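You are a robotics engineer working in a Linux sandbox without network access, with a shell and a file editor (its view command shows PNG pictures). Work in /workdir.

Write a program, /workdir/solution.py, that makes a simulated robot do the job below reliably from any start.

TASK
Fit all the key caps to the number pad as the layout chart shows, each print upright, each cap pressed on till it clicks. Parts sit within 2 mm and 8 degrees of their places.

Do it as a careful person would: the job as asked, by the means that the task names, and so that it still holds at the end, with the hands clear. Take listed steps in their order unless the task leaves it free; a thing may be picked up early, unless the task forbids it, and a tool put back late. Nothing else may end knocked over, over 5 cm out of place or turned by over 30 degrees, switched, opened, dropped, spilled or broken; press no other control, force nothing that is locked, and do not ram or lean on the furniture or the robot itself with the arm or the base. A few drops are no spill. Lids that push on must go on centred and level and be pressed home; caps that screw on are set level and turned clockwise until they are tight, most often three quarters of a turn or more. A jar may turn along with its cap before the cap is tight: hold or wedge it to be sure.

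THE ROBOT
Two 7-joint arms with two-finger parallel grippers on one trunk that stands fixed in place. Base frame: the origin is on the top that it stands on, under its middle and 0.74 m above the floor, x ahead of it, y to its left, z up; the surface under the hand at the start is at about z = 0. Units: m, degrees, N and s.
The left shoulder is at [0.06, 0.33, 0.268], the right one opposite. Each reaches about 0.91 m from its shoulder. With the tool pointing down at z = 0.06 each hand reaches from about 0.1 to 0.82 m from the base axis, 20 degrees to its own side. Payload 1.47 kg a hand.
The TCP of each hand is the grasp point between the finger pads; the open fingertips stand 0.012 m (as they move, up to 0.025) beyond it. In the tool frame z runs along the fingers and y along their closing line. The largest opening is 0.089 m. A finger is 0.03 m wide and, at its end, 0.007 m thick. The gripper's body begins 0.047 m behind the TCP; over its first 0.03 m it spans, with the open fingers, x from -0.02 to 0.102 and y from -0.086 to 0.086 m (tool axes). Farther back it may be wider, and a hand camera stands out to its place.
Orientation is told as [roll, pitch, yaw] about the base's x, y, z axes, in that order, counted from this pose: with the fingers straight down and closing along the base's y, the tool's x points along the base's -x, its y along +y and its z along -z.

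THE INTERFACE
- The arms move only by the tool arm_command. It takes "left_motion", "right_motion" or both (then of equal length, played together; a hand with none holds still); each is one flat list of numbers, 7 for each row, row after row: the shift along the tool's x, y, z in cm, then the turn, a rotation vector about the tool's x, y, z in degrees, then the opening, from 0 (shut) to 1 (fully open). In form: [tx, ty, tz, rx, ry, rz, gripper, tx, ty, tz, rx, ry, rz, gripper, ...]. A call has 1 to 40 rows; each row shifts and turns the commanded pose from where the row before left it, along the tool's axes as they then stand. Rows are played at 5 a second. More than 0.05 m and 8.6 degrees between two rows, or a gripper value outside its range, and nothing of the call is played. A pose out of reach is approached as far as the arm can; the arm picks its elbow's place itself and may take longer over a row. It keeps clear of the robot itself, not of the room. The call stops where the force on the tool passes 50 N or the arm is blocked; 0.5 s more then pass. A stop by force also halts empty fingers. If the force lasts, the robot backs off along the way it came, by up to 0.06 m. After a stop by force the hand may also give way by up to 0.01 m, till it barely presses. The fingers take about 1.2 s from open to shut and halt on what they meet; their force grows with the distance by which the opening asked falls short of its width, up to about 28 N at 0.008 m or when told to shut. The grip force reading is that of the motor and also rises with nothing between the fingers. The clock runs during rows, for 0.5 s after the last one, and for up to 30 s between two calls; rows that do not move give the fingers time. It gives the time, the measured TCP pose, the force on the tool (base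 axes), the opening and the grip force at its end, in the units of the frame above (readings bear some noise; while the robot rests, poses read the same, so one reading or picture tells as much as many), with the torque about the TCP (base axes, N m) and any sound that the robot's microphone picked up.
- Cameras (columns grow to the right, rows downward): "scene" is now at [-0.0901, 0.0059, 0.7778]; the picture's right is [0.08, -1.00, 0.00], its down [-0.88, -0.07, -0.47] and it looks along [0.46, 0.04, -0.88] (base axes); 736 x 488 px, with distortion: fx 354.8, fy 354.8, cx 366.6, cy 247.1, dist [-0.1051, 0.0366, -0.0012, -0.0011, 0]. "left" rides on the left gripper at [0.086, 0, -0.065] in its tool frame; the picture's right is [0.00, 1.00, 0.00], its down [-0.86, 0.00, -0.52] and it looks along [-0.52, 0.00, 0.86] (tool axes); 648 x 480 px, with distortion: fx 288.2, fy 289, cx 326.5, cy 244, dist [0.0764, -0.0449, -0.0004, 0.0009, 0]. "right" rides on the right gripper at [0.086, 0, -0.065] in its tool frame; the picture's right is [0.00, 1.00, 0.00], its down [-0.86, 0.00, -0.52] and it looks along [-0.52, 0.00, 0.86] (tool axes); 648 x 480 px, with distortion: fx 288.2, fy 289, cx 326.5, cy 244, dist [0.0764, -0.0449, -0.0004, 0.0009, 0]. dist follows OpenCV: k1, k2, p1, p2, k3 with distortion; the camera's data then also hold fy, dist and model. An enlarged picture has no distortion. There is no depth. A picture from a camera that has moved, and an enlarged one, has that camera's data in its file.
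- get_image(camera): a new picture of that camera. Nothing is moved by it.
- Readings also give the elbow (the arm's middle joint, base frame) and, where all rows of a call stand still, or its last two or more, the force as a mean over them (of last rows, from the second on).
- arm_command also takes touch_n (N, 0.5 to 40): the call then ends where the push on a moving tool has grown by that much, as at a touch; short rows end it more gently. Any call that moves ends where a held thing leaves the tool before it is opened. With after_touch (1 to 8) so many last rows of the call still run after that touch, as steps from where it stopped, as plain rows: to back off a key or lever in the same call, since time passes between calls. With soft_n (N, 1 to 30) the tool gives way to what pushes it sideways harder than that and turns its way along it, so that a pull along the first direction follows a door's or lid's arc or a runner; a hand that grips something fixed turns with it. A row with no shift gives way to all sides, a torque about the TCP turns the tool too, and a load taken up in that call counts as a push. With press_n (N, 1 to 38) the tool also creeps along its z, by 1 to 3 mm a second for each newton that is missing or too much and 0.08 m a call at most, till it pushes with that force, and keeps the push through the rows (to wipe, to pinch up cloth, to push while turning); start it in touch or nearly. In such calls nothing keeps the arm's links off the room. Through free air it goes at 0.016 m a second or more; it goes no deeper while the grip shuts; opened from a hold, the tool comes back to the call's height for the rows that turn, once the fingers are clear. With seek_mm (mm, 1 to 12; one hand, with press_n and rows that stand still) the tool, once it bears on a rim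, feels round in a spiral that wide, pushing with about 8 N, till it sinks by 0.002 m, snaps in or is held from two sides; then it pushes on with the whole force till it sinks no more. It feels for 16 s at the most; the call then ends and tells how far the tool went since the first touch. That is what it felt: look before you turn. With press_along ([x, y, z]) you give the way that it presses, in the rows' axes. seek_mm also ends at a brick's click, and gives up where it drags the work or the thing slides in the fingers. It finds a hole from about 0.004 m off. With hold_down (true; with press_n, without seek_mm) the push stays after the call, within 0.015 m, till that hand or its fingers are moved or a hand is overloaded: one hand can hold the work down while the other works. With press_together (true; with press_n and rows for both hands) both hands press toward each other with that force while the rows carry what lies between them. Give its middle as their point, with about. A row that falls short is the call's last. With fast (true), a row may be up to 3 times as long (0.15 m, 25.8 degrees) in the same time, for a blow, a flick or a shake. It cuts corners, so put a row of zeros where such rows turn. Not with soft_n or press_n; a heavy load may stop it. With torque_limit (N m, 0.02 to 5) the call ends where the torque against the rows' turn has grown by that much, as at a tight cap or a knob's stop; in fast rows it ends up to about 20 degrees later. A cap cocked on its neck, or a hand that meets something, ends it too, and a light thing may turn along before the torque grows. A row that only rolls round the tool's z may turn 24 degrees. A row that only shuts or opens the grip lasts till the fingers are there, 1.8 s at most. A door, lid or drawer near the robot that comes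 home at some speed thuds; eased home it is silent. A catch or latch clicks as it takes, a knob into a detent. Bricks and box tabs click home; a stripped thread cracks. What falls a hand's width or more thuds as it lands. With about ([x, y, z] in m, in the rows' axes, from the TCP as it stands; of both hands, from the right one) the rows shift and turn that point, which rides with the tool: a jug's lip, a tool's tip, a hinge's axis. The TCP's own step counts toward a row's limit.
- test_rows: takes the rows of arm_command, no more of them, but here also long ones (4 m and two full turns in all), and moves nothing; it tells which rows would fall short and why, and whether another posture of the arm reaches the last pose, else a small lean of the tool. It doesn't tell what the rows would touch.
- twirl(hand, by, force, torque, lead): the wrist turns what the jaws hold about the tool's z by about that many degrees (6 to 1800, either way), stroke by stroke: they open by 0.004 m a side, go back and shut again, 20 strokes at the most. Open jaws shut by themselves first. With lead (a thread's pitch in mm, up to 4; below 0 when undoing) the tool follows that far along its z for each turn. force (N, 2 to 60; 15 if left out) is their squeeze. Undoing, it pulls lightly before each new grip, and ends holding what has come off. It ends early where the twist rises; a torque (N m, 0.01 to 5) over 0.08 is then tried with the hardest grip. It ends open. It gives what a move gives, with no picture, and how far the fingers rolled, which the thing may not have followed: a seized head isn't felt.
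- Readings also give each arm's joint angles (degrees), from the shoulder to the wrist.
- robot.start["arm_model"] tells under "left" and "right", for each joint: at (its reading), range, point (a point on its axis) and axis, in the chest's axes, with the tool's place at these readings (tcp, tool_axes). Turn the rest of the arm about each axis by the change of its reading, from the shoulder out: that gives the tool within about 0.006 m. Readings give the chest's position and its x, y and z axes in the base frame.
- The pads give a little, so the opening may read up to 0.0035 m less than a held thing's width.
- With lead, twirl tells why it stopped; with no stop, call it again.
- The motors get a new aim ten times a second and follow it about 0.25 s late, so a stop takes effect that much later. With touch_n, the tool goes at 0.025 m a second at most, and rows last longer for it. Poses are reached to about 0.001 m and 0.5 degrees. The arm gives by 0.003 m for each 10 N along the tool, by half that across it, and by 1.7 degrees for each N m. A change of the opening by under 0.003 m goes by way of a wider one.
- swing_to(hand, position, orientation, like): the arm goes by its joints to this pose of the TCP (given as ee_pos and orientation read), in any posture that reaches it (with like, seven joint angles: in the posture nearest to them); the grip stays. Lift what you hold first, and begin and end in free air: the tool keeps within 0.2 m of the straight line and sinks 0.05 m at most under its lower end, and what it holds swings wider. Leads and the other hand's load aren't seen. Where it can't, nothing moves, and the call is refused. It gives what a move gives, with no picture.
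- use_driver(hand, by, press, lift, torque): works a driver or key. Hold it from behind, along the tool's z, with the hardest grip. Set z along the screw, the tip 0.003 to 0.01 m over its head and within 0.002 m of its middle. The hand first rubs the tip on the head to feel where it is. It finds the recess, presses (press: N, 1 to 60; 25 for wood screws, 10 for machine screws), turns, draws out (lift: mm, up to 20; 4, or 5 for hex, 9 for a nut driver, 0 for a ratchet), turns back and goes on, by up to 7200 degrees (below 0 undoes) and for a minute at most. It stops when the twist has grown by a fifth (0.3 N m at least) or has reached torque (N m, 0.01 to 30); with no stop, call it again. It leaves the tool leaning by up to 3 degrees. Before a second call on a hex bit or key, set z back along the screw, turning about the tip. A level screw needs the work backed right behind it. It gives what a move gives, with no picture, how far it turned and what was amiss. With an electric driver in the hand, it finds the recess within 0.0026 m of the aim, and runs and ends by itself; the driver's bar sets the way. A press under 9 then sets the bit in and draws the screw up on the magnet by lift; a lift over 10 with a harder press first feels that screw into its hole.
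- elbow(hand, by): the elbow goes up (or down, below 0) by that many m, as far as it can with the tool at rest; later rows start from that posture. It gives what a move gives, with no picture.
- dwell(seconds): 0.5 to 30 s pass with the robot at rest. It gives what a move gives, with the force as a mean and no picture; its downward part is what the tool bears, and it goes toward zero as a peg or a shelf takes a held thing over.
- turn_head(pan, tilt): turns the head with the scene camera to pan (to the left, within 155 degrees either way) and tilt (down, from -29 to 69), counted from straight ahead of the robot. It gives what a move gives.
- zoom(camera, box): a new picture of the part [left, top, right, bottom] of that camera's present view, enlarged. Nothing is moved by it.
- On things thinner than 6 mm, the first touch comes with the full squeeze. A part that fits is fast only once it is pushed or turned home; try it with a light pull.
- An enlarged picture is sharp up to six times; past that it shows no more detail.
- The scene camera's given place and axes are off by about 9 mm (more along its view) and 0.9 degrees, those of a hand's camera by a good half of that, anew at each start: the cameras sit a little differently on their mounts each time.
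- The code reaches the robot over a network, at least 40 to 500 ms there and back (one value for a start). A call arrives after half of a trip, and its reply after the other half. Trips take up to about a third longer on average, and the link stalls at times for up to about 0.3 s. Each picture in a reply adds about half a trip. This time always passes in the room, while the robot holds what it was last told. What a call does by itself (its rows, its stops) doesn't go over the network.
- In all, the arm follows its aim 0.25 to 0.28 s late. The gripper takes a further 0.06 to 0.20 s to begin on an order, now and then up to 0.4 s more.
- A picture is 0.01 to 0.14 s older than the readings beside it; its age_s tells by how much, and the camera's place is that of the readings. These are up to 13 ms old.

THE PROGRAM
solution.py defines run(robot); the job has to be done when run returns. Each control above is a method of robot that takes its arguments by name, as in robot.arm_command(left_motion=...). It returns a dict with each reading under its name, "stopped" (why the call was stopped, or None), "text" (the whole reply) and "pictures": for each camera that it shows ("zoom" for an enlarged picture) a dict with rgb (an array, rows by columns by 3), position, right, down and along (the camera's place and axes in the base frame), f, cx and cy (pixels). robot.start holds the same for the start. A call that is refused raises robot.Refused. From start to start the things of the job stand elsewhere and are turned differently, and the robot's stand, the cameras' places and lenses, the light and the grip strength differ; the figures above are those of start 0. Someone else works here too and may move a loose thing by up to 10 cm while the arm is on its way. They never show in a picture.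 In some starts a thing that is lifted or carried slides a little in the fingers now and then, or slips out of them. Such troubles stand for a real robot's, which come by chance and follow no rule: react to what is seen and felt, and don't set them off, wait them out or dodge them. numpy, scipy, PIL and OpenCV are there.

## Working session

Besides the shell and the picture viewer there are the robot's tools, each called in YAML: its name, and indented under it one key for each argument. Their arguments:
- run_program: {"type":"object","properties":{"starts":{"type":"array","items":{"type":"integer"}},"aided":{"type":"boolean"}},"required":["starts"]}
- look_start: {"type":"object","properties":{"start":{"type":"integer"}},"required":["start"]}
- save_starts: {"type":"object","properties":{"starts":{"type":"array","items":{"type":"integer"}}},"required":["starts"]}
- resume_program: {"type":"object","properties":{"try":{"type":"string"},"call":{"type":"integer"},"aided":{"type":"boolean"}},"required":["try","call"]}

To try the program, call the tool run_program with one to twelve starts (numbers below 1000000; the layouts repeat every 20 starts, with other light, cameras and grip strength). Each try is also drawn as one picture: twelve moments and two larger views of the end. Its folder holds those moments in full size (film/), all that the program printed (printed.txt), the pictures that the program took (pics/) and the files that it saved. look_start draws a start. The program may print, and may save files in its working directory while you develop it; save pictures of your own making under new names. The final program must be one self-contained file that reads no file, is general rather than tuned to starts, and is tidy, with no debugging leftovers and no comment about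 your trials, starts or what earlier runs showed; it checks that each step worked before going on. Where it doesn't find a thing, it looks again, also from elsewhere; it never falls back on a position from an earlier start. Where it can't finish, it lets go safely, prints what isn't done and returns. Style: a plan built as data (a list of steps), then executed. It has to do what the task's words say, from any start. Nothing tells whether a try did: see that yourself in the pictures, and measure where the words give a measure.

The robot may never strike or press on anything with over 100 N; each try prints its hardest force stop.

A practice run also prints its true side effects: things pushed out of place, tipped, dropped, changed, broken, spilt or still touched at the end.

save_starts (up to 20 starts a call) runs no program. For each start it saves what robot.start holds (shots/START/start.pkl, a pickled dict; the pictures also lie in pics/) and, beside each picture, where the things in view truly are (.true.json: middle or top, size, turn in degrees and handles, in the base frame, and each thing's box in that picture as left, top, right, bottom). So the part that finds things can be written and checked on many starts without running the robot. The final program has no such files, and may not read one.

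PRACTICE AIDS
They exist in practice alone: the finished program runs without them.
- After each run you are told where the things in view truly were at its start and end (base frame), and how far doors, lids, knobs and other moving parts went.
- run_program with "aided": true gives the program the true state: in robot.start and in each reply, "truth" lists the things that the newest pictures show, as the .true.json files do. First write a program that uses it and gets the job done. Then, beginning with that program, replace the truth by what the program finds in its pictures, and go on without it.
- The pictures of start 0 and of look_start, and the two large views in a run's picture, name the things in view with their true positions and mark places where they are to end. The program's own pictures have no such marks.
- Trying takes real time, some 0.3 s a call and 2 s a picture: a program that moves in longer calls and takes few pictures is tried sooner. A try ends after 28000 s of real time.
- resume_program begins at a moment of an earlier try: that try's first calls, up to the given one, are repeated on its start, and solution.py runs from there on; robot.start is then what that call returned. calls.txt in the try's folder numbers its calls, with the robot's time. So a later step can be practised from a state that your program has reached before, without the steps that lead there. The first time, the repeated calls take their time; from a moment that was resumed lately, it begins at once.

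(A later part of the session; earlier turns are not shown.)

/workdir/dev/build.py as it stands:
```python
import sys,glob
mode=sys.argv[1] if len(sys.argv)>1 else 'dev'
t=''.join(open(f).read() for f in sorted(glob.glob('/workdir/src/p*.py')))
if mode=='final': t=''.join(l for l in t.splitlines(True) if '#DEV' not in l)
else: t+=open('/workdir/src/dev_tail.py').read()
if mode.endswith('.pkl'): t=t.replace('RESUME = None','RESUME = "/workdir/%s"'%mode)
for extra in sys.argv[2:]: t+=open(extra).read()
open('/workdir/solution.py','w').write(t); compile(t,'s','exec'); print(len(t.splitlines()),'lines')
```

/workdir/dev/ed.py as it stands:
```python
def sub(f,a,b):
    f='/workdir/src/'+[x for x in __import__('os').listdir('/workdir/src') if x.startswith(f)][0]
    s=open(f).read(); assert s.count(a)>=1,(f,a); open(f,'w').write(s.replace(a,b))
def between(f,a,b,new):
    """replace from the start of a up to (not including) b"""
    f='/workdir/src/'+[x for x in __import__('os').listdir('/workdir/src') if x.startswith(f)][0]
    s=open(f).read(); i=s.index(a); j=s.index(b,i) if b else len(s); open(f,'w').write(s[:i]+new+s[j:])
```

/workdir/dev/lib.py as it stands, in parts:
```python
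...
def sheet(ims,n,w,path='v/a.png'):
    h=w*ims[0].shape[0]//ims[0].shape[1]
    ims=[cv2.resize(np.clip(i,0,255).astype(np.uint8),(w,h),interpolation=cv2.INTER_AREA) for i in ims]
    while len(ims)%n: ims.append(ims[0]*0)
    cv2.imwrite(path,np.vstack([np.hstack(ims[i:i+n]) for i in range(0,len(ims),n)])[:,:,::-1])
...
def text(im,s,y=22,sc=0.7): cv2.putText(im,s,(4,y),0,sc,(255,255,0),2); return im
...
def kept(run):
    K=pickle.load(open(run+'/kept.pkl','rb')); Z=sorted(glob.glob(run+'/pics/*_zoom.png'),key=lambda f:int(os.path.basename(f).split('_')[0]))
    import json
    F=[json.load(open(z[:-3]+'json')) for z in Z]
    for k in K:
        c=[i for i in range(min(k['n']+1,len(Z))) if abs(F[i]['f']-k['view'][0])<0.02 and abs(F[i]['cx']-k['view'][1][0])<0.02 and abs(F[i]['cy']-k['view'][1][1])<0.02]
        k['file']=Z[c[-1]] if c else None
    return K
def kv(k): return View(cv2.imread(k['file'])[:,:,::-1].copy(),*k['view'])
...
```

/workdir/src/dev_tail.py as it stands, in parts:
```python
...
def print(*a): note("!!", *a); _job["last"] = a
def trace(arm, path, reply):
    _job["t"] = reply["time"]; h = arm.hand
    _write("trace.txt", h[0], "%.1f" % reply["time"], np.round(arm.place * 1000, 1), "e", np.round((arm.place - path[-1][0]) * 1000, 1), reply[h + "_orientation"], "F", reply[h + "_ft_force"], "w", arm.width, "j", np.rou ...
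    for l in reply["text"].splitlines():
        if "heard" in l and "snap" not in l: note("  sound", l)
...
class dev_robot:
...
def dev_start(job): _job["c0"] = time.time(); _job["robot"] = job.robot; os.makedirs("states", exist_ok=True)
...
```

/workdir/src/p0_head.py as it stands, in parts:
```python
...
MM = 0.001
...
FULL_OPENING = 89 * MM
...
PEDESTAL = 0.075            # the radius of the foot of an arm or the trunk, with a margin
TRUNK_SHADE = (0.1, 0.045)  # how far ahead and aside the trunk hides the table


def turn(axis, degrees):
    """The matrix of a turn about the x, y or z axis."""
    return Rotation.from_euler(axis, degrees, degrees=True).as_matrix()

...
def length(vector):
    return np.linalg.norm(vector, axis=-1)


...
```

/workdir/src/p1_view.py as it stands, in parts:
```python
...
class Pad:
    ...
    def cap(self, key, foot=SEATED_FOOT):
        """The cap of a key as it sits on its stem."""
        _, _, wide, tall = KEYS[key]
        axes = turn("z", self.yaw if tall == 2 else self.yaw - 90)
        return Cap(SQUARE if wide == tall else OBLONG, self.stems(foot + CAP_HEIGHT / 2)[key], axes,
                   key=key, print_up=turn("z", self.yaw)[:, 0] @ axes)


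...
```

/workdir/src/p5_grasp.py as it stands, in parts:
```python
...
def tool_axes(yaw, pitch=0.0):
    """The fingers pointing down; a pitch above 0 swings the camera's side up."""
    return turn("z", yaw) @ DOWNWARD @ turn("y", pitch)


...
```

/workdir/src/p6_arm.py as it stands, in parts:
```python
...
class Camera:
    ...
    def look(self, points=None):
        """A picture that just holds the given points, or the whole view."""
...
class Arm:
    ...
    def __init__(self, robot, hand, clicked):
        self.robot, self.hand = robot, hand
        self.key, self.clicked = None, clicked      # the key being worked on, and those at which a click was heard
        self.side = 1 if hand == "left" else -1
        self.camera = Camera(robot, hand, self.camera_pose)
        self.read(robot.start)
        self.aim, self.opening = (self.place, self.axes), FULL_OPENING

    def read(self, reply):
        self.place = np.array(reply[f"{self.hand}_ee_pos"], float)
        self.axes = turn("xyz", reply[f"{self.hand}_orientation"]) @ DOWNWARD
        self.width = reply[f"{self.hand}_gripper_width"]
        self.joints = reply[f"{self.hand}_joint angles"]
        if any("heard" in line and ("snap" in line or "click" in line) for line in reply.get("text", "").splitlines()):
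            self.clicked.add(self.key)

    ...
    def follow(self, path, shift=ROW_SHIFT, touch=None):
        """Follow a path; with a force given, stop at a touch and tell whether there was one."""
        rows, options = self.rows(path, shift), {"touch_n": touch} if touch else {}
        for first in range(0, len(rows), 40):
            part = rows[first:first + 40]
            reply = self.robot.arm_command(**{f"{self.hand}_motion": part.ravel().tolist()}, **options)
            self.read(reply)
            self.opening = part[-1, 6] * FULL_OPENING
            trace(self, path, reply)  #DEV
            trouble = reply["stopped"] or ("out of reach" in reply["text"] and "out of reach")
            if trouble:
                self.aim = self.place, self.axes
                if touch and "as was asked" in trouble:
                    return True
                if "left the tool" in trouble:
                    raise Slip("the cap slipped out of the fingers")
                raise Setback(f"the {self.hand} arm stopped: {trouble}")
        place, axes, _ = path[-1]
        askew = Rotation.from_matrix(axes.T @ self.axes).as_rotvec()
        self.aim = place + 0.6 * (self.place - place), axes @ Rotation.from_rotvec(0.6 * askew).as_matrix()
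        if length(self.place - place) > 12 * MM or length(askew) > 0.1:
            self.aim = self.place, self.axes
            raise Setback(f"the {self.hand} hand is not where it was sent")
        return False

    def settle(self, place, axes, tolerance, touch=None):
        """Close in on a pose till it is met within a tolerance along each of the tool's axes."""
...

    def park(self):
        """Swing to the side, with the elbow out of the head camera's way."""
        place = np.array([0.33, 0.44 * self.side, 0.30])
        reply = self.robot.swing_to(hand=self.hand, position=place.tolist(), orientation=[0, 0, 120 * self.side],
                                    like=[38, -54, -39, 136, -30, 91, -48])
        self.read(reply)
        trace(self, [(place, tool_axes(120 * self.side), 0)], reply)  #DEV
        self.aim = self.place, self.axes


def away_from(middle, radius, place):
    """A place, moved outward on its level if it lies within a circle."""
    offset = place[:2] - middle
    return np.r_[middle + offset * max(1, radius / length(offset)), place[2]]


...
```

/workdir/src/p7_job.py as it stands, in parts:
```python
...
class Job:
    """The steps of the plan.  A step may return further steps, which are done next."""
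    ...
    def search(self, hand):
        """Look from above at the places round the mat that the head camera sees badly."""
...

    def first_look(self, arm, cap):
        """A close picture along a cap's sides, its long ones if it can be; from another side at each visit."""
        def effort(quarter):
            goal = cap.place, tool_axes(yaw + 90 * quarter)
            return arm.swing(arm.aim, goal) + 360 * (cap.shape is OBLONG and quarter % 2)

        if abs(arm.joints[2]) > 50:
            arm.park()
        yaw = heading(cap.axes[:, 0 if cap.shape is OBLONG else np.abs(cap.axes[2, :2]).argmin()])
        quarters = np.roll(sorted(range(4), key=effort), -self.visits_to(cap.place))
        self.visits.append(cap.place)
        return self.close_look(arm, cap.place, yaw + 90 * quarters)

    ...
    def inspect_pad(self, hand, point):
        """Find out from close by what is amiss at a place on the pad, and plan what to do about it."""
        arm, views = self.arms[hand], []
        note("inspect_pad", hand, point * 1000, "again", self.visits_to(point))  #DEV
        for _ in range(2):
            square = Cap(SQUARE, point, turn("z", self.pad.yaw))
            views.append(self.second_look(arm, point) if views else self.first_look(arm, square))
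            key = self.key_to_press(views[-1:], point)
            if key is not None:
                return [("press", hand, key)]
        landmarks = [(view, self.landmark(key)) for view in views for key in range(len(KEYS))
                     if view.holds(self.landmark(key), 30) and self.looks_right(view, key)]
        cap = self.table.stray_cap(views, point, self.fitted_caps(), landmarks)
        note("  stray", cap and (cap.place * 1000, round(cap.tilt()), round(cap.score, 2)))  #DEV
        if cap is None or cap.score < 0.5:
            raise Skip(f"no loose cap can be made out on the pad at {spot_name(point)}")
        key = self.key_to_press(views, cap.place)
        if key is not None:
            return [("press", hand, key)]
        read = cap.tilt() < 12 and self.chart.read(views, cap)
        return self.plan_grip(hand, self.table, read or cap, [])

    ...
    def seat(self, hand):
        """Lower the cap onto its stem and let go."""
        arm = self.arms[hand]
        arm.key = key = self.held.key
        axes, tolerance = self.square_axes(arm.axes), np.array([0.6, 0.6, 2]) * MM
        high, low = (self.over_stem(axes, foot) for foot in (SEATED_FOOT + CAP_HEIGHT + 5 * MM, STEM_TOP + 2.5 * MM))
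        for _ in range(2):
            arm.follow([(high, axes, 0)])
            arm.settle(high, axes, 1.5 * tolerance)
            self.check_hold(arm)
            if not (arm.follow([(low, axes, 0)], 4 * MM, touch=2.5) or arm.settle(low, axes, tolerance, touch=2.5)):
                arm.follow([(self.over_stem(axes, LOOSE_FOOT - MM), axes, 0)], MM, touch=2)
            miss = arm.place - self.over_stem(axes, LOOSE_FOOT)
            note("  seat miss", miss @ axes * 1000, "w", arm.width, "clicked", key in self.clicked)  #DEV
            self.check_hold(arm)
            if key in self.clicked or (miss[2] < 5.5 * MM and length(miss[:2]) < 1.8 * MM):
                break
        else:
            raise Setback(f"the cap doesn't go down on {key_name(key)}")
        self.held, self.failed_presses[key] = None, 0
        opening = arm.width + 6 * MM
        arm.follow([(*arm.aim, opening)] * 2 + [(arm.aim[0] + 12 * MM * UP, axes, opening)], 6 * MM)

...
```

```bash
cd /workdir && cat > /tmp/e1.py <<'EOF'
exec(open('/workdir/dev/ed.py').read())
between('p6','''    def park(self):''','''

def away_from''','''    def park(self, rest=AT_SIDE):
        """Swing to a rest, with the elbow out of the head camera's way."""
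        place, yaw, posture = rest
        place = np.multiply(place, [1, self.side, 1])
        reply = self.robot.swing_to(hand=self.hand, position=place.tolist(), orientation=[0, 0, yaw * self.side],
                                    like=posture)
        self.read(reply)
        trace(self, [(place, tool_axes(yaw * self.side), 0)], reply)  #DEV
        self.aim, self.rest = (self.place, self.axes), rest
''')
sub('p6','''        self.aim, self.opening = (self.place, self.axes), FULL_OPENING
''','''        self.aim, self.opening, self.rest = (self.place, self.axes), FULL_OPENING, None
''')
sub('p0','''TRUNK_SHADE = (0.1, 0.045)  # how far ahead and aside the trunk hides the table
''','''TRUNK_SHADE = (0.1, 0.045)  # how far ahead and aside the trunk hides the table

# The left arm's rests as (place, yaw, joint angles); the right arm mirrors them.
AT_SIDE = ((0.33, 0.44, 0.30), 120, [38, -54, -39, 136, -30, 91, -48])
WITHDRAWN = ((0.29, 0.60, 0.45), 150, [38, -54, -47, 100, -30, 115, -35])
''')
sub('p7','''        if abs(arm.joints[2]) > 50:
            arm.park()
''','''        self.make_room(arm, cap.place)
''')
sub('p7','''    def first_look(self, arm, cap):''','''    def make_room(self, arm, point):
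        """Bring an arm into a good posture, and the other one out of its way if it is to reach across."""
        if arm.rest is WITHDRAWN or abs(arm.joints[2]) > 50:
            arm.park()
        for other in self.arms.values():
            if other is not arm and other.rest is AT_SIDE and other.side * point[1] > 0.13:
                other.park(WITHDRAWN)

    def first_look(self, arm, cap):''')
EOF
python /tmp/e1.py && grep -n "park(" src/p*.py && cat > dev/far.py <<'EOF'
def run(robot):
    robot = dev_robot(robot); job = Job(robot); dev_start(job)
    for h in job.arms: job.park(h)
    for h, arm in job.arms.items():
        arm.park(WITHDRAWN); builtins.print(h, arm.place, arm.joints)
    robot.turn_head(pan=0, tilt=58); v = job.head.look()
    robot.turn_head(pan=60, tilt=40); v = job.head.look()
    for h, arm in job.arms.items():
        arm.park(); builtins.print(h, arm.place, arm.joints)
EOF
python dev/build.py dev dev/far.py
```

```text
src/p6_arm.py:187:    def park(self, rest=AT_SIDE):
src/p7_job.py:47:    def park(self, hand):
src/p7_job.py:59:        arm.park()
src/p7_job.py:343:            arm.park()
src/p7_job.py:346:                other.park(WITHDRAWN)
1960 lines
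```

run_program:
  starts: [431]

```text
start 431: the program ran to its end; ended at 16 s after 10 calls; force stops 0; side effects: none; picture: runs/028_start431/film.png
truly, at the start (base frame, m): key cap middle [0.181, 0.207, 0.02], turned 33.0 degrees; key cap middle [0.248, 0.006, 0.02], turned 86.0 degrees; key cap middle [0.2, 0.168, 0.02], turned -82.0 degrees; key cap middle [0.461, 0.145, 0.02], turned 126.0 degrees; key cap middle [0.248, -0.344, 0.006], turned 166.0 degrees; key cap middle [0.229, 0.292, 0.02], turned -150.0 degrees; key cap middle [0.231, -0.253, 0.02], turned 115.0 degrees; key cap middle [0.439, 0.219, 0.02], turned -116.0 degrees; key cap middle [0.474, -0.272, 0.02], turned -26.0 degrees; key cap middle [0.356, 0.256, 0.02], turned 10.0 degrees; key cap middle [0.298, 0.125, 0.02], turned 163.0 degrees; key cap middle [0.387, 0.166, 0.02], turned 178.0 degrees; key cap middle [0.191, 0.02, 0.02], turned -49.0 degrees; key cap middle [0.353, 0.113, 0.02], turned 84.0 degrees; key cap middle [0.332, -0.311, 0.02], turned -100.0 degrees; key cap middle [0.392, -0.205, 0.02], turned 6.0 degrees
truly, at the end (base frame, m): key cap middle [0.181, 0.207, 0.02], turned 33.0 degrees; key cap middle [0.248, 0.006, 0.02], turned 86.0 degrees; key cap middle [0.2, 0.168, 0.02], turned -82.0 degrees; key cap middle [0.461, 0.145, 0.02], turned 126.0 degrees; key cap middle [0.248, -0.344, 0.006], turned 166.0 degrees; key cap middle [0.229, 0.292, 0.02], turned -150.0 degrees; key cap middle [0.231, -0.253, 0.02], turned 115.0 degrees; key cap middle [0.439, 0.219, 0.02], turned -116.0 degrees; key cap middle [0.356, 0.256, 0.02], turned 10.0 degrees; key cap middle [0.298, 0.125, 0.02], turned 163.0 degrees; key cap middle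 [0.387, 0.166, 0.02], turned 178.0 degrees; key cap middle [0.353, 0.113, 0.02], turned 84.0 degrees; key cap middle [0.332, -0.311, 0.02], turned -100.0 degrees; key cap middle [0.392, -0.205, 0.02], turned 6.0 degrees; key cap middle [0.455, 0.027, 0.02], turned 165.0 degrees
left [0.29 0.6  0.45] [40.5, -45.6, -47.0, 96.0, -35.0, 114.1, -42.3]
right [ 0.29 -0.6   0.45] [40.5, -45.7, -46.9, 96.3, -35.1, 114.0, -42.2]
left [0.33 0.44 0.3 ] [37.9, -53.5, -39.0, 135.5, -30.6, 90.9, -48.4]
right [ 0.33 -0.44  0.3 ] [38.0, -53.4, -38.9, 135.5, -30.6, 91.0, -48.2]
```

```bash
cd /workdir && python - <<'EOF'
exec(open('dev/lib.py').read())
Z=sorted(glob.glob('runs/028_start431/pics/*_zoom.png')); sheet([cv2.imread(z)[:,:,::-1].copy() for z in Z],2,600)
EOF
cut -c1-150 runs/028_start431/trace.txt
```

```text
l 2.9 [329.8 440.5 300.3] e [-0.2  0.5  0.3] [-0.1, 0.0, 120.0] F [1.0, 0.3, 0.2] w 0.089 j [ 38 -54 -39 136 -30  91 -48]  
r 5.6 [ 329.5 -440.7  299.2] e [-0.5 -0.7 -0.8] [-0.1, 0.0, -120.1] F [0.0, -0.3, 0.2] w 0.0887 j [ 38 -54 -39 136 -30  91 -48]  
l 7.4 [289.6 600.3 450.7] e [-0.4  0.3  0.7] [-0.1, 0.1, 150.1] F [0.7, -0.2, 0.2] w 0.089 j [ 40 -46 -47  96 -35 114 -42]  
r 8.9 [ 290.  -599.9  449.8] e [ 0.   0.1 -0.2] [0.2, 0.0, -150.1] F [-0.2, 0.3, 0.4] w 0.0887 j [ 40 -46 -47  96 -35 114 -42]  
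l 14.0 [329.9 440.3 299.6] e [-0.1  0.3 -0.4] [0.0, -0.3, 119.9] F [0.6, 0.2, -0.5] w 0.089 j [ 38 -54 -39 136 -31  91 -48]  
r 15.6 [ 330.1 -439.4  299.6] e [ 0.1  0.6 -0.4] [0.1, -0.4, -119.9] F [0.7, -0.6, 0.4] w 0.0887 j [ 38 -53 -39 136 -31  91 -48]  
```

View /workdir/v/a.png

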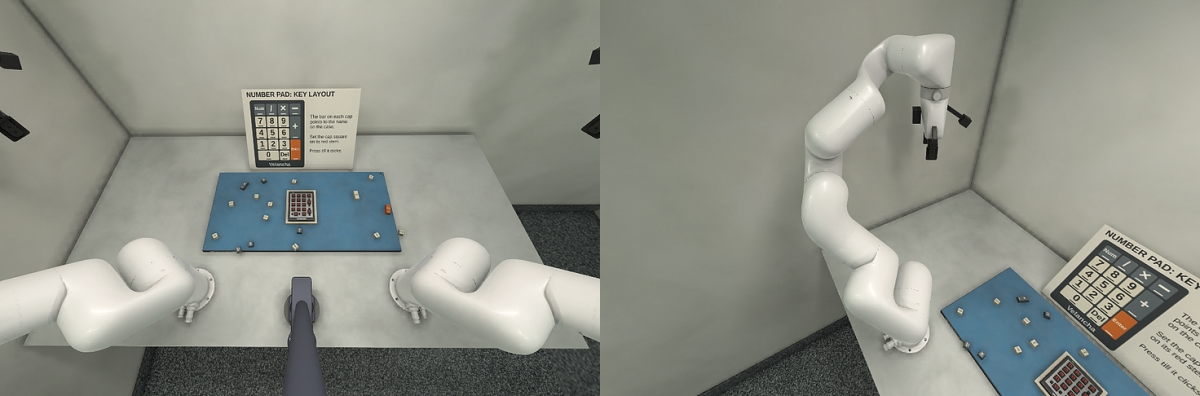

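```bash
cd /workdir && cat > /tmp/e1.py <<'EOF'
exec(open('/workdir/dev/ed.py').read())
sub('p6','''            self.opening = part[-1, 6] * FULL_OPENING
''','''            self.opening, self.rest = part[-1, 6] * FULL_OPENING, None
''')
EOF
python /tmp/e1.py; for s in 424 432; do n=$(grep -n "sit square" runs/026_start$s/log.txt | head -1 | cut -d: -f1); sed -n $((n-5)),$((n+16))p runs/026_start$s/log.txt | cut -c1-170; echo; done; grep -A8 "#412 inspect_pad" runs/026_start432/log.txt | cut -c1-170;  grep -B3 "#412 inspect_pad" runs/026_start432/log.txt | cut -c1-170
python - <<'EOF'
exec(open('dev/lib.py').read())
ims=[]
for s,ts in (('424',None),('432',None)):
    r='runs/026_start'+s; K=kept(r); L=open(r+'/log.txt').read().splitlines()
    t=[float(l.split()[0]) for l in L if 'sit square' in l][0]
    for k in K:
        if k['tag'] in('held','seat','look') and t-12<k['t']<t+26: ims.append(text(np.uint8(kv(k).rgb).copy(),'%s %s %.0f'%(s,k['tag'],k['t']),30,1))
sheet(ims,4,350)
EOF
```

```text
 667 #486   first [ 359.65 -144.09   19.93] tilt 1 score 1.13 key 7 0.99/0.29 others []
 667 #487   grasp cost -10.0 yaw -149 pitch 0 [ 0.    0.   27.76] 25 None key 7
 680 #494   held [-0.3  -0.   -0.01] lean 1.1 score 1.05 key 7 0.98/0.29 w 0.0152
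 687 #500   seat miss [ 1.11  0.15 -2.19] w 0.0152 clicked False
 690 #503   on stem [-0.18  0.02] tilt 1.0 yaw 0.4 score 0.56 key 7 None 0.10/0.07
 690 #503 !! Step check_seat: the cap doesn't sit square on the key in row 2, column 4.
 700 #511 pad watch [0. 0.] 0.0 0.97
 700 #518 survey 15 fitted; doubts [array([346.97,  20.83,  43.8 ])] loose [1.25 0.45 0.16 0.16 0.09]
 700 #518 inspect_pad left [346.97  20.83  43.8 ] again 0
 709 #521   on stem [-0.42  0.08] tilt 0.9 yaw -0.2 score 0.42 key 7 None 0.05/-0.23
 714 #524   on stem [-0.53  0.2 ] tilt 0.4 yaw -0.3 score 0.67 key 7 None 0.57/-0.07
 714 #524   stray (array([351.24,  21.45,  44.98]), 13, 0.9)
 714 #524   on stem [-0.42  0.08] tilt 0.9 yaw -0.2 score 0.42 key 7 None 0.05/-0.23
 714 #524   on stem [-0.53  0.2 ] tilt 0.4 yaw -0.3 score 0.67 key 7 None 0.57/-0.07
 714 #525   grasp cost 3.9 yaw -181 pitch 0 [-3.    0.   29.06] 20 -10 key None
 734 #537   put down [360.82 214.08  14.  ] yaw -141 pitch -10 [ 0.16 -0.5   0.22]
 737 #538 inspect left [360.82 214.08  21.  ] tilt 3 score 0.90 again 0
 738 #541   first [360.86 212.87  19.87] tilt 0 score 1.07 key 7 0.99/0.29 others []
 738 #542   grasp cost -10.0 yaw -140 pitch 0 [ 0.    0.   27.74] 25 None key 7
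 748 #548   held [-0.22  0.19 -0.  ] lean 0.7 score 0.93 key 7 0.98/0.28 w 0.0149
 760 #559   seat miss [ 0.68 -0.25 -2.52] w 0.0149 clicked False
 763 #562   on stem [0.41 0.01] tilt 1.5 yaw 0.1 score 1.02 key 7 7 0.99/0.29

 370 #302   first [388.95 -61.85  19.87] tilt 0 score 0.99 key 0 0.86/0.35 others [0.36]
 370 #303   grasp cost -8.8 yaw -21 pitch 0 [ 0.    0.   27.67] 25 None key 0
 380 #311   held [0.08 0.   0.01] lean 2.6 score 0.85 key 0 0.84/0.31 w 0.0153
 385 #315   seat miss [ 1.64  0.62 -2.71] w 0.0153 clicked False
 388 #318   on stem [-0.37  0.43] tilt 1.8 yaw 2.1 score 0.40 key 0 None 0.37/0.20
 388 #318 !! Step check_seat: the cap doesn't sit square on the key in row 1, column 1.
 399 #326 pad watch [1. 0.] 0.0 0.96
 399 #333 survey 8 fitted; doubts [array([324.05,  27.99,  43.8 ])] loose [0.96 0.95 0.91 0.89 0.75 0.75 0.75 0.56 0.12 0.1  0.04 0.04]
 399 #333 inspect_pad left [324.05  27.99  43.8 ] again 0
 410 #336   on stem [ 0.01 -0.19] tilt 0.9 yaw 2.0 score 0.33 key 0 None 0.11/0.05
 410 #336   on stem [0.04 0.04] tilt 0.6 yaw 0.1 score 0.25 key 4 None 0.57/0.44
 413 #339   on stem [0.27 0.07] tilt 1.4 yaw 0.0 score 0.45 key 0 None -0.32/-0.33
 413 #339   on stem [-0.38  0.37] tilt 2.1 yaw 0.3 score 0.46 key 4 None 0.36/0.29
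 413 #339   stray (array([326.89,  29.2 ,  42.31]), 31, 0.87)
 413 #339   on stem [ 0.01 -0.19] tilt 0.9 yaw 2.0 score 0.33 key 0 None 0.11/0.05
 413 #339   on stem [0.27 0.07] tilt 1.4 yaw 0.0 score 0.45 key 0 None -0.32/-0.33
 413 #339   on stem [0.04 0.04] tilt 0.6 yaw 0.1 score 0.25 key 4 None 0.57/0.44
 413 #339   on stem [-0.38  0.37] tilt 2.1 yaw 0.3 score 0.46 key 4 None 0.36/0.29
 413 #340   grasp cost 11.9 yaw 0 pitch -20 [-0.   -0.   29.77] 20 10 key None
 442 #353   put down [351.11 164.45  14.  ] yaw 30 pitch 10 [-0.42 -1.47  0.74]
 444 #354 inspect left [351.11 164.45  21.  ] tilt 1 score 0.87 again 0
 450 #358   first [350.08 163.7   19.9 ] tilt 0 score 1.04 key 0 0.86/0.33 others []

 516 #412 inspect_pad left [286.05  28.99  43.8 ] again 0
 528 #415   on stem [-0.23 -0.  ] tilt 0.8 yaw -0.4 score 0.36 key 8 None 0.35/0.32
 528 #415   on stem [-0.78 -0.08] tilt 0.2 yaw 0.5 score 0.45 key 11 None 0.23/0.20
 532 #418   on stem [ 0.35 -0.28] tilt 0.8 yaw 0.0 score 0.35 key 8 None 0.42/0.36
 532 #418   on stem [-0.5  -0.34] tilt 1.3 yaw 0.5 score 0.42 key 11 None 0.55/0.37
 532 #418   stray (array([301.9 ,  43.56,  48.2 ]), 88, 0.32)
 532 #418 !! Step inspect_pad: no loose cap can be made out on the pad at x = 0.286, y = 0.029.
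 538 #421 inspect right [ 413.29 -109.21   19.95] tilt 0 score 0.92 again 0
 541 #424   first [ 413.12 -108.92   19.89] tilt 0 score 1.08 key 4 0.99/0.58 others []
 512 #401   pressed 0.1 pitch 0 clicked True
 516 #405 pad watch [1. 0.] 0.0 0.96
 516 #412 survey 9 fitted; doubts [array([286.05,  28.99,  43.8 ])] loose [0.96 0.95 0.92 0.88 0.77 0.74 0.74 0.56 0.13 0.11 0.03]
 516 #412 inspect_pad left [286.05  28.99  43.8 ] again 0
```

View /workdir/v/a.png

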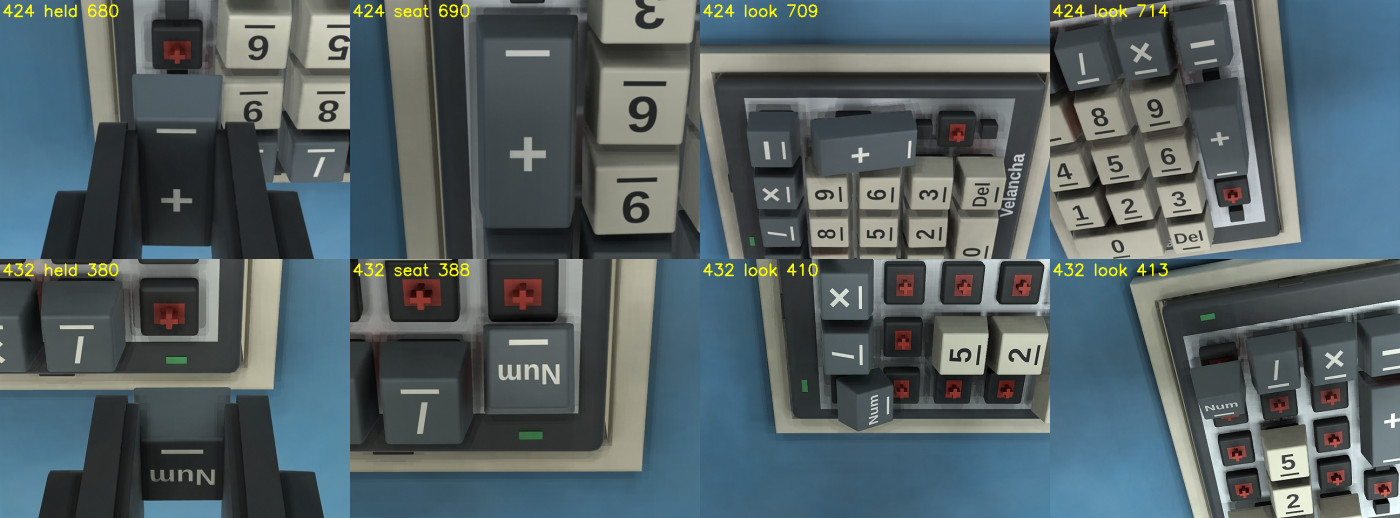

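```bash
cd /workdir && python - <<'EOF'
import glob,re,numpy as np
rows=[]
for r in sorted(glob.glob('runs/02[346]_*')):
    L=open(r+'/log.txt').read().splitlines()
    for i,l in enumerate(L):
        if 'seat miss' in l:
            m=[float(x) for x in re.search(r'\[(.*?)\]',l).group(1).split()]
            nxt=' '.join(L[i+1:i+3]); bad='sit square' in nxt; again='seat miss' in L[i+1]
            p=re.search(r'pressed (-?[\d.]+)',nxt)
            rows.append(m+[bad,again,float(p.group(1)) if p else np.nan])
A=np.array(rows); lat=np.hypot(A[:,0],A[:,1]); print(len(A))
for hi,name in ((A[:,2]>-1.2,'down'),(A[:,2]<=-1.2,'high')):
    for a,b in ((0,0.4),(0.4,0.6),(0.6,0.8),(0.8,1.0),(1.0,1.3),(1.3,9)):
        s=hi&(lat>=a)&(lat<b); print(name,a,b,s.sum(),'bad',int(A[s,3].sum()),'again',int(A[s,4].sum()),'proud',int((A[s,5]>0.7).sum()))
print(A[A[:,3]>0]); print(np.histogram(A[:,2],np.arange(-6,2,0.5)))
print('mean',A[:,:2].mean(0),A[:,:2].std(0))
EOF
for s in 424 432; do n=$(grep -n "sit square" runs/026_start$s/trace.txt | head -1 | cut -d: -f1); sed -n $((n-11)),$((n-3))p runs/026_start$s/trace.txt | cut -c1-160; echo; done
```

```text
590
down 0 0.4 69 bad 0 again 0 proud 6
down 0.4 0.6 24 bad 0 again 0 proud 2
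down 0.6 0.8 18 bad 0 again 0 proud 0
down 0.8 1.0 3 bad 0 again 0 proud 0
down 1.0 1.3 0 bad 0 again 0 proud 0
down 1.3 9 1 bad 0 again 0 proud 0
high 0 0.4 156 bad 0 again 0 proud 13
high 0.4 0.6 117 bad 0 again 0 proud 8
high 0.6 0.8 71 bad 0 again 0 proud 4
high 0.8 1.0 66 bad 0 again 0 proud 2
high 1.0 1.3 42 bad 1 again 0 proud 4
high 1.3 9 23 bad 1 again 3 proud 1
[[ 1.11  0.15 -2.19  1.    0.     nan]
 [ 1.64  0.62 -2.71  1.    0.     nan]]
(array([  0,   0,   3,  23,  29, 132, 187,  69,  26,   8,   7,  43,  61,
         1,   0]), array([-6. , -5.5, -5. , -4.5, -4. , -3.5, -3. , -2.5, -2. , -1.5, -1. ,
       -0.5,  0. ,  0.5,  1. ,  1.5]))
mean [ 0.01249153 -0.03735593] [0.45353309 0.48928844]
states/seat_494.pkl
r 681.5 [356.   22.   87.4] e [1.3 0.8 0.9] [-0.1, 0.1, -0.4] F [0.3, -0.3, -0.3] w 0.0152 j [  86   13  -36  129   12   41 -138]  
r 682.4 [354.1  20.8  86.7] e [-0.6 -0.4  0.2] [0.0, 0.1, 0.2] F [-0.3, -0.5, -0.5] w 0.0152 j [  86   13  -36  130   11   41 -138]  
r 683.6 [354.1  22.1  73.7] e [-0.6  0.9 -1.7] [-0.1, 0.1, 0.1] F [-0.3, 0.1, -0.2] w 0.0152 j [  85   15  -35  130   13   39 -140]  
r 684.5 [355.9  21.2  75.2] e [ 1.2 -0.  -0.2] [0.0, -0.3, -0.2] F [-0.7, -0.1, -0.3] w 0.0152 j [  85   14  -35  130   13   39 -139]  
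r 685.3 [354.3  21.2  74.8] e [-0.4 -0.  -0.6] [0.0, -0.3, -0.2] F [-0.7, 0.3, 0.1] w 0.0152 j [  85   14  -35  130   13   38 -139]  
r 686.7 [353.6  21.4  73.1] e [-1.1  0.2  3.2] [0.0, -0.2, -0.2] F [-0.3, 0.3, 1.0] w 0.0152 j [  85   14  -35  130   13   38 -139] stopped in row 4 (right hand
  seat miss [ 1.11  0.15 -2.19] w 0.0152 clicked False
r 688.6 [353.1  20.5  85. ] e [-0.5 -0.9 -0.1] [0.0, 0.2, 0.3] F [-0.2, -0.6, -1.2] w 0.0208 j [  85   13  -35  130   11   40 -139]  

r 379.9 [335.1  30.8 105.4] e [1.5 2.2 0.4] [-0.1, 0.1, -0.2] F [0.6, -0.4, -0.8] w 0.0153 j [ 112   15  -60  130   18   45 -141]  
  held [0.08 0.   0.01] lean 2.6 score 0.85 key 0 0.84/0.31 w 0.0153
states/seat_311.pkl
r 381.4 [333.1  28.4  87.3] e [-0.5 -0.2  1.4] [0.1, 0.1, -0.2] F [0.4, 0.3, 0.0] w 0.0153 j [ 110   17  -58  131   21   42 -143]  
r 382.6 [333.9  29.6  74.3] e [ 0.3  1.  -0.5] [0.1, 0.1, -0.2] F [-1.0, -0.2, 0.5] w 0.0153 j [ 107   19  -55  131   24   41 -145]  
r 383.4 [333.8  28.4  75.5] e [ 0.2 -0.2  0.7] [0.1, 0.1, 0.3] F [0.7, -0.3, -0.4] w 0.0153 j [ 108   18  -55  131   24   41 -145]  
r 384.8 [332.   29.2  73. ] e [-1.6  0.6  3.7] [0.1, 0.1, 0.4] F [-0.8, 0.3, 1.2] w 0.0153 j [ 107   19  -55  131   24   40 -145] stopped in row 4 (right hand):
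  seat miss [ 1.64  0.62 -2.71] w 0.0153 clicked False
r 386.6 [332.6  29.8  85. ] e [0.6 0.6 0. ] [0.0, 0.1, -0.1] F [0.3, 0.3, -0.2] w 0.0214 j [ 108   17  -56  131   21   42 -143]  
```

```bash
cd /workdir && cat > /tmp/e1.py <<'EOF'
exec(open('/workdir/dev/ed.py').read())
sub('p7','''        for _ in range(2):
            arm.follow([(high, axes, 0)])
            arm.settle(high, axes, 1.5 * tolerance)
''','''        start = high
        for slack in (0.9 * MM, 0.9 * MM, 1.1 * MM, 1.8 * MM):
            arm.follow([(start, axes, 0)])
            arm.settle(start, axes, 1.5 * tolerance)
''')
sub('p7','''length(miss[:2]) < 1.8 * MM):
                break
''','''length(miss[:2]) < slack):
                break
            start = low if arm.place[2] < low[2] - MM else high
''')
sub('p7','''"""Lower the cap onto its stem and let go."""''','''"""Lower the cap onto its stem, anew if the hand has drifted on the way, and let go."""''')
EOF
python /tmp/e1.py; python dev/build.py && python dev/names.py
```

```text
1953 lines
undefined set()
self attrs {'__dict__'}
unused {'persistent_id', '__getattr__', 'persistent_load'}
```

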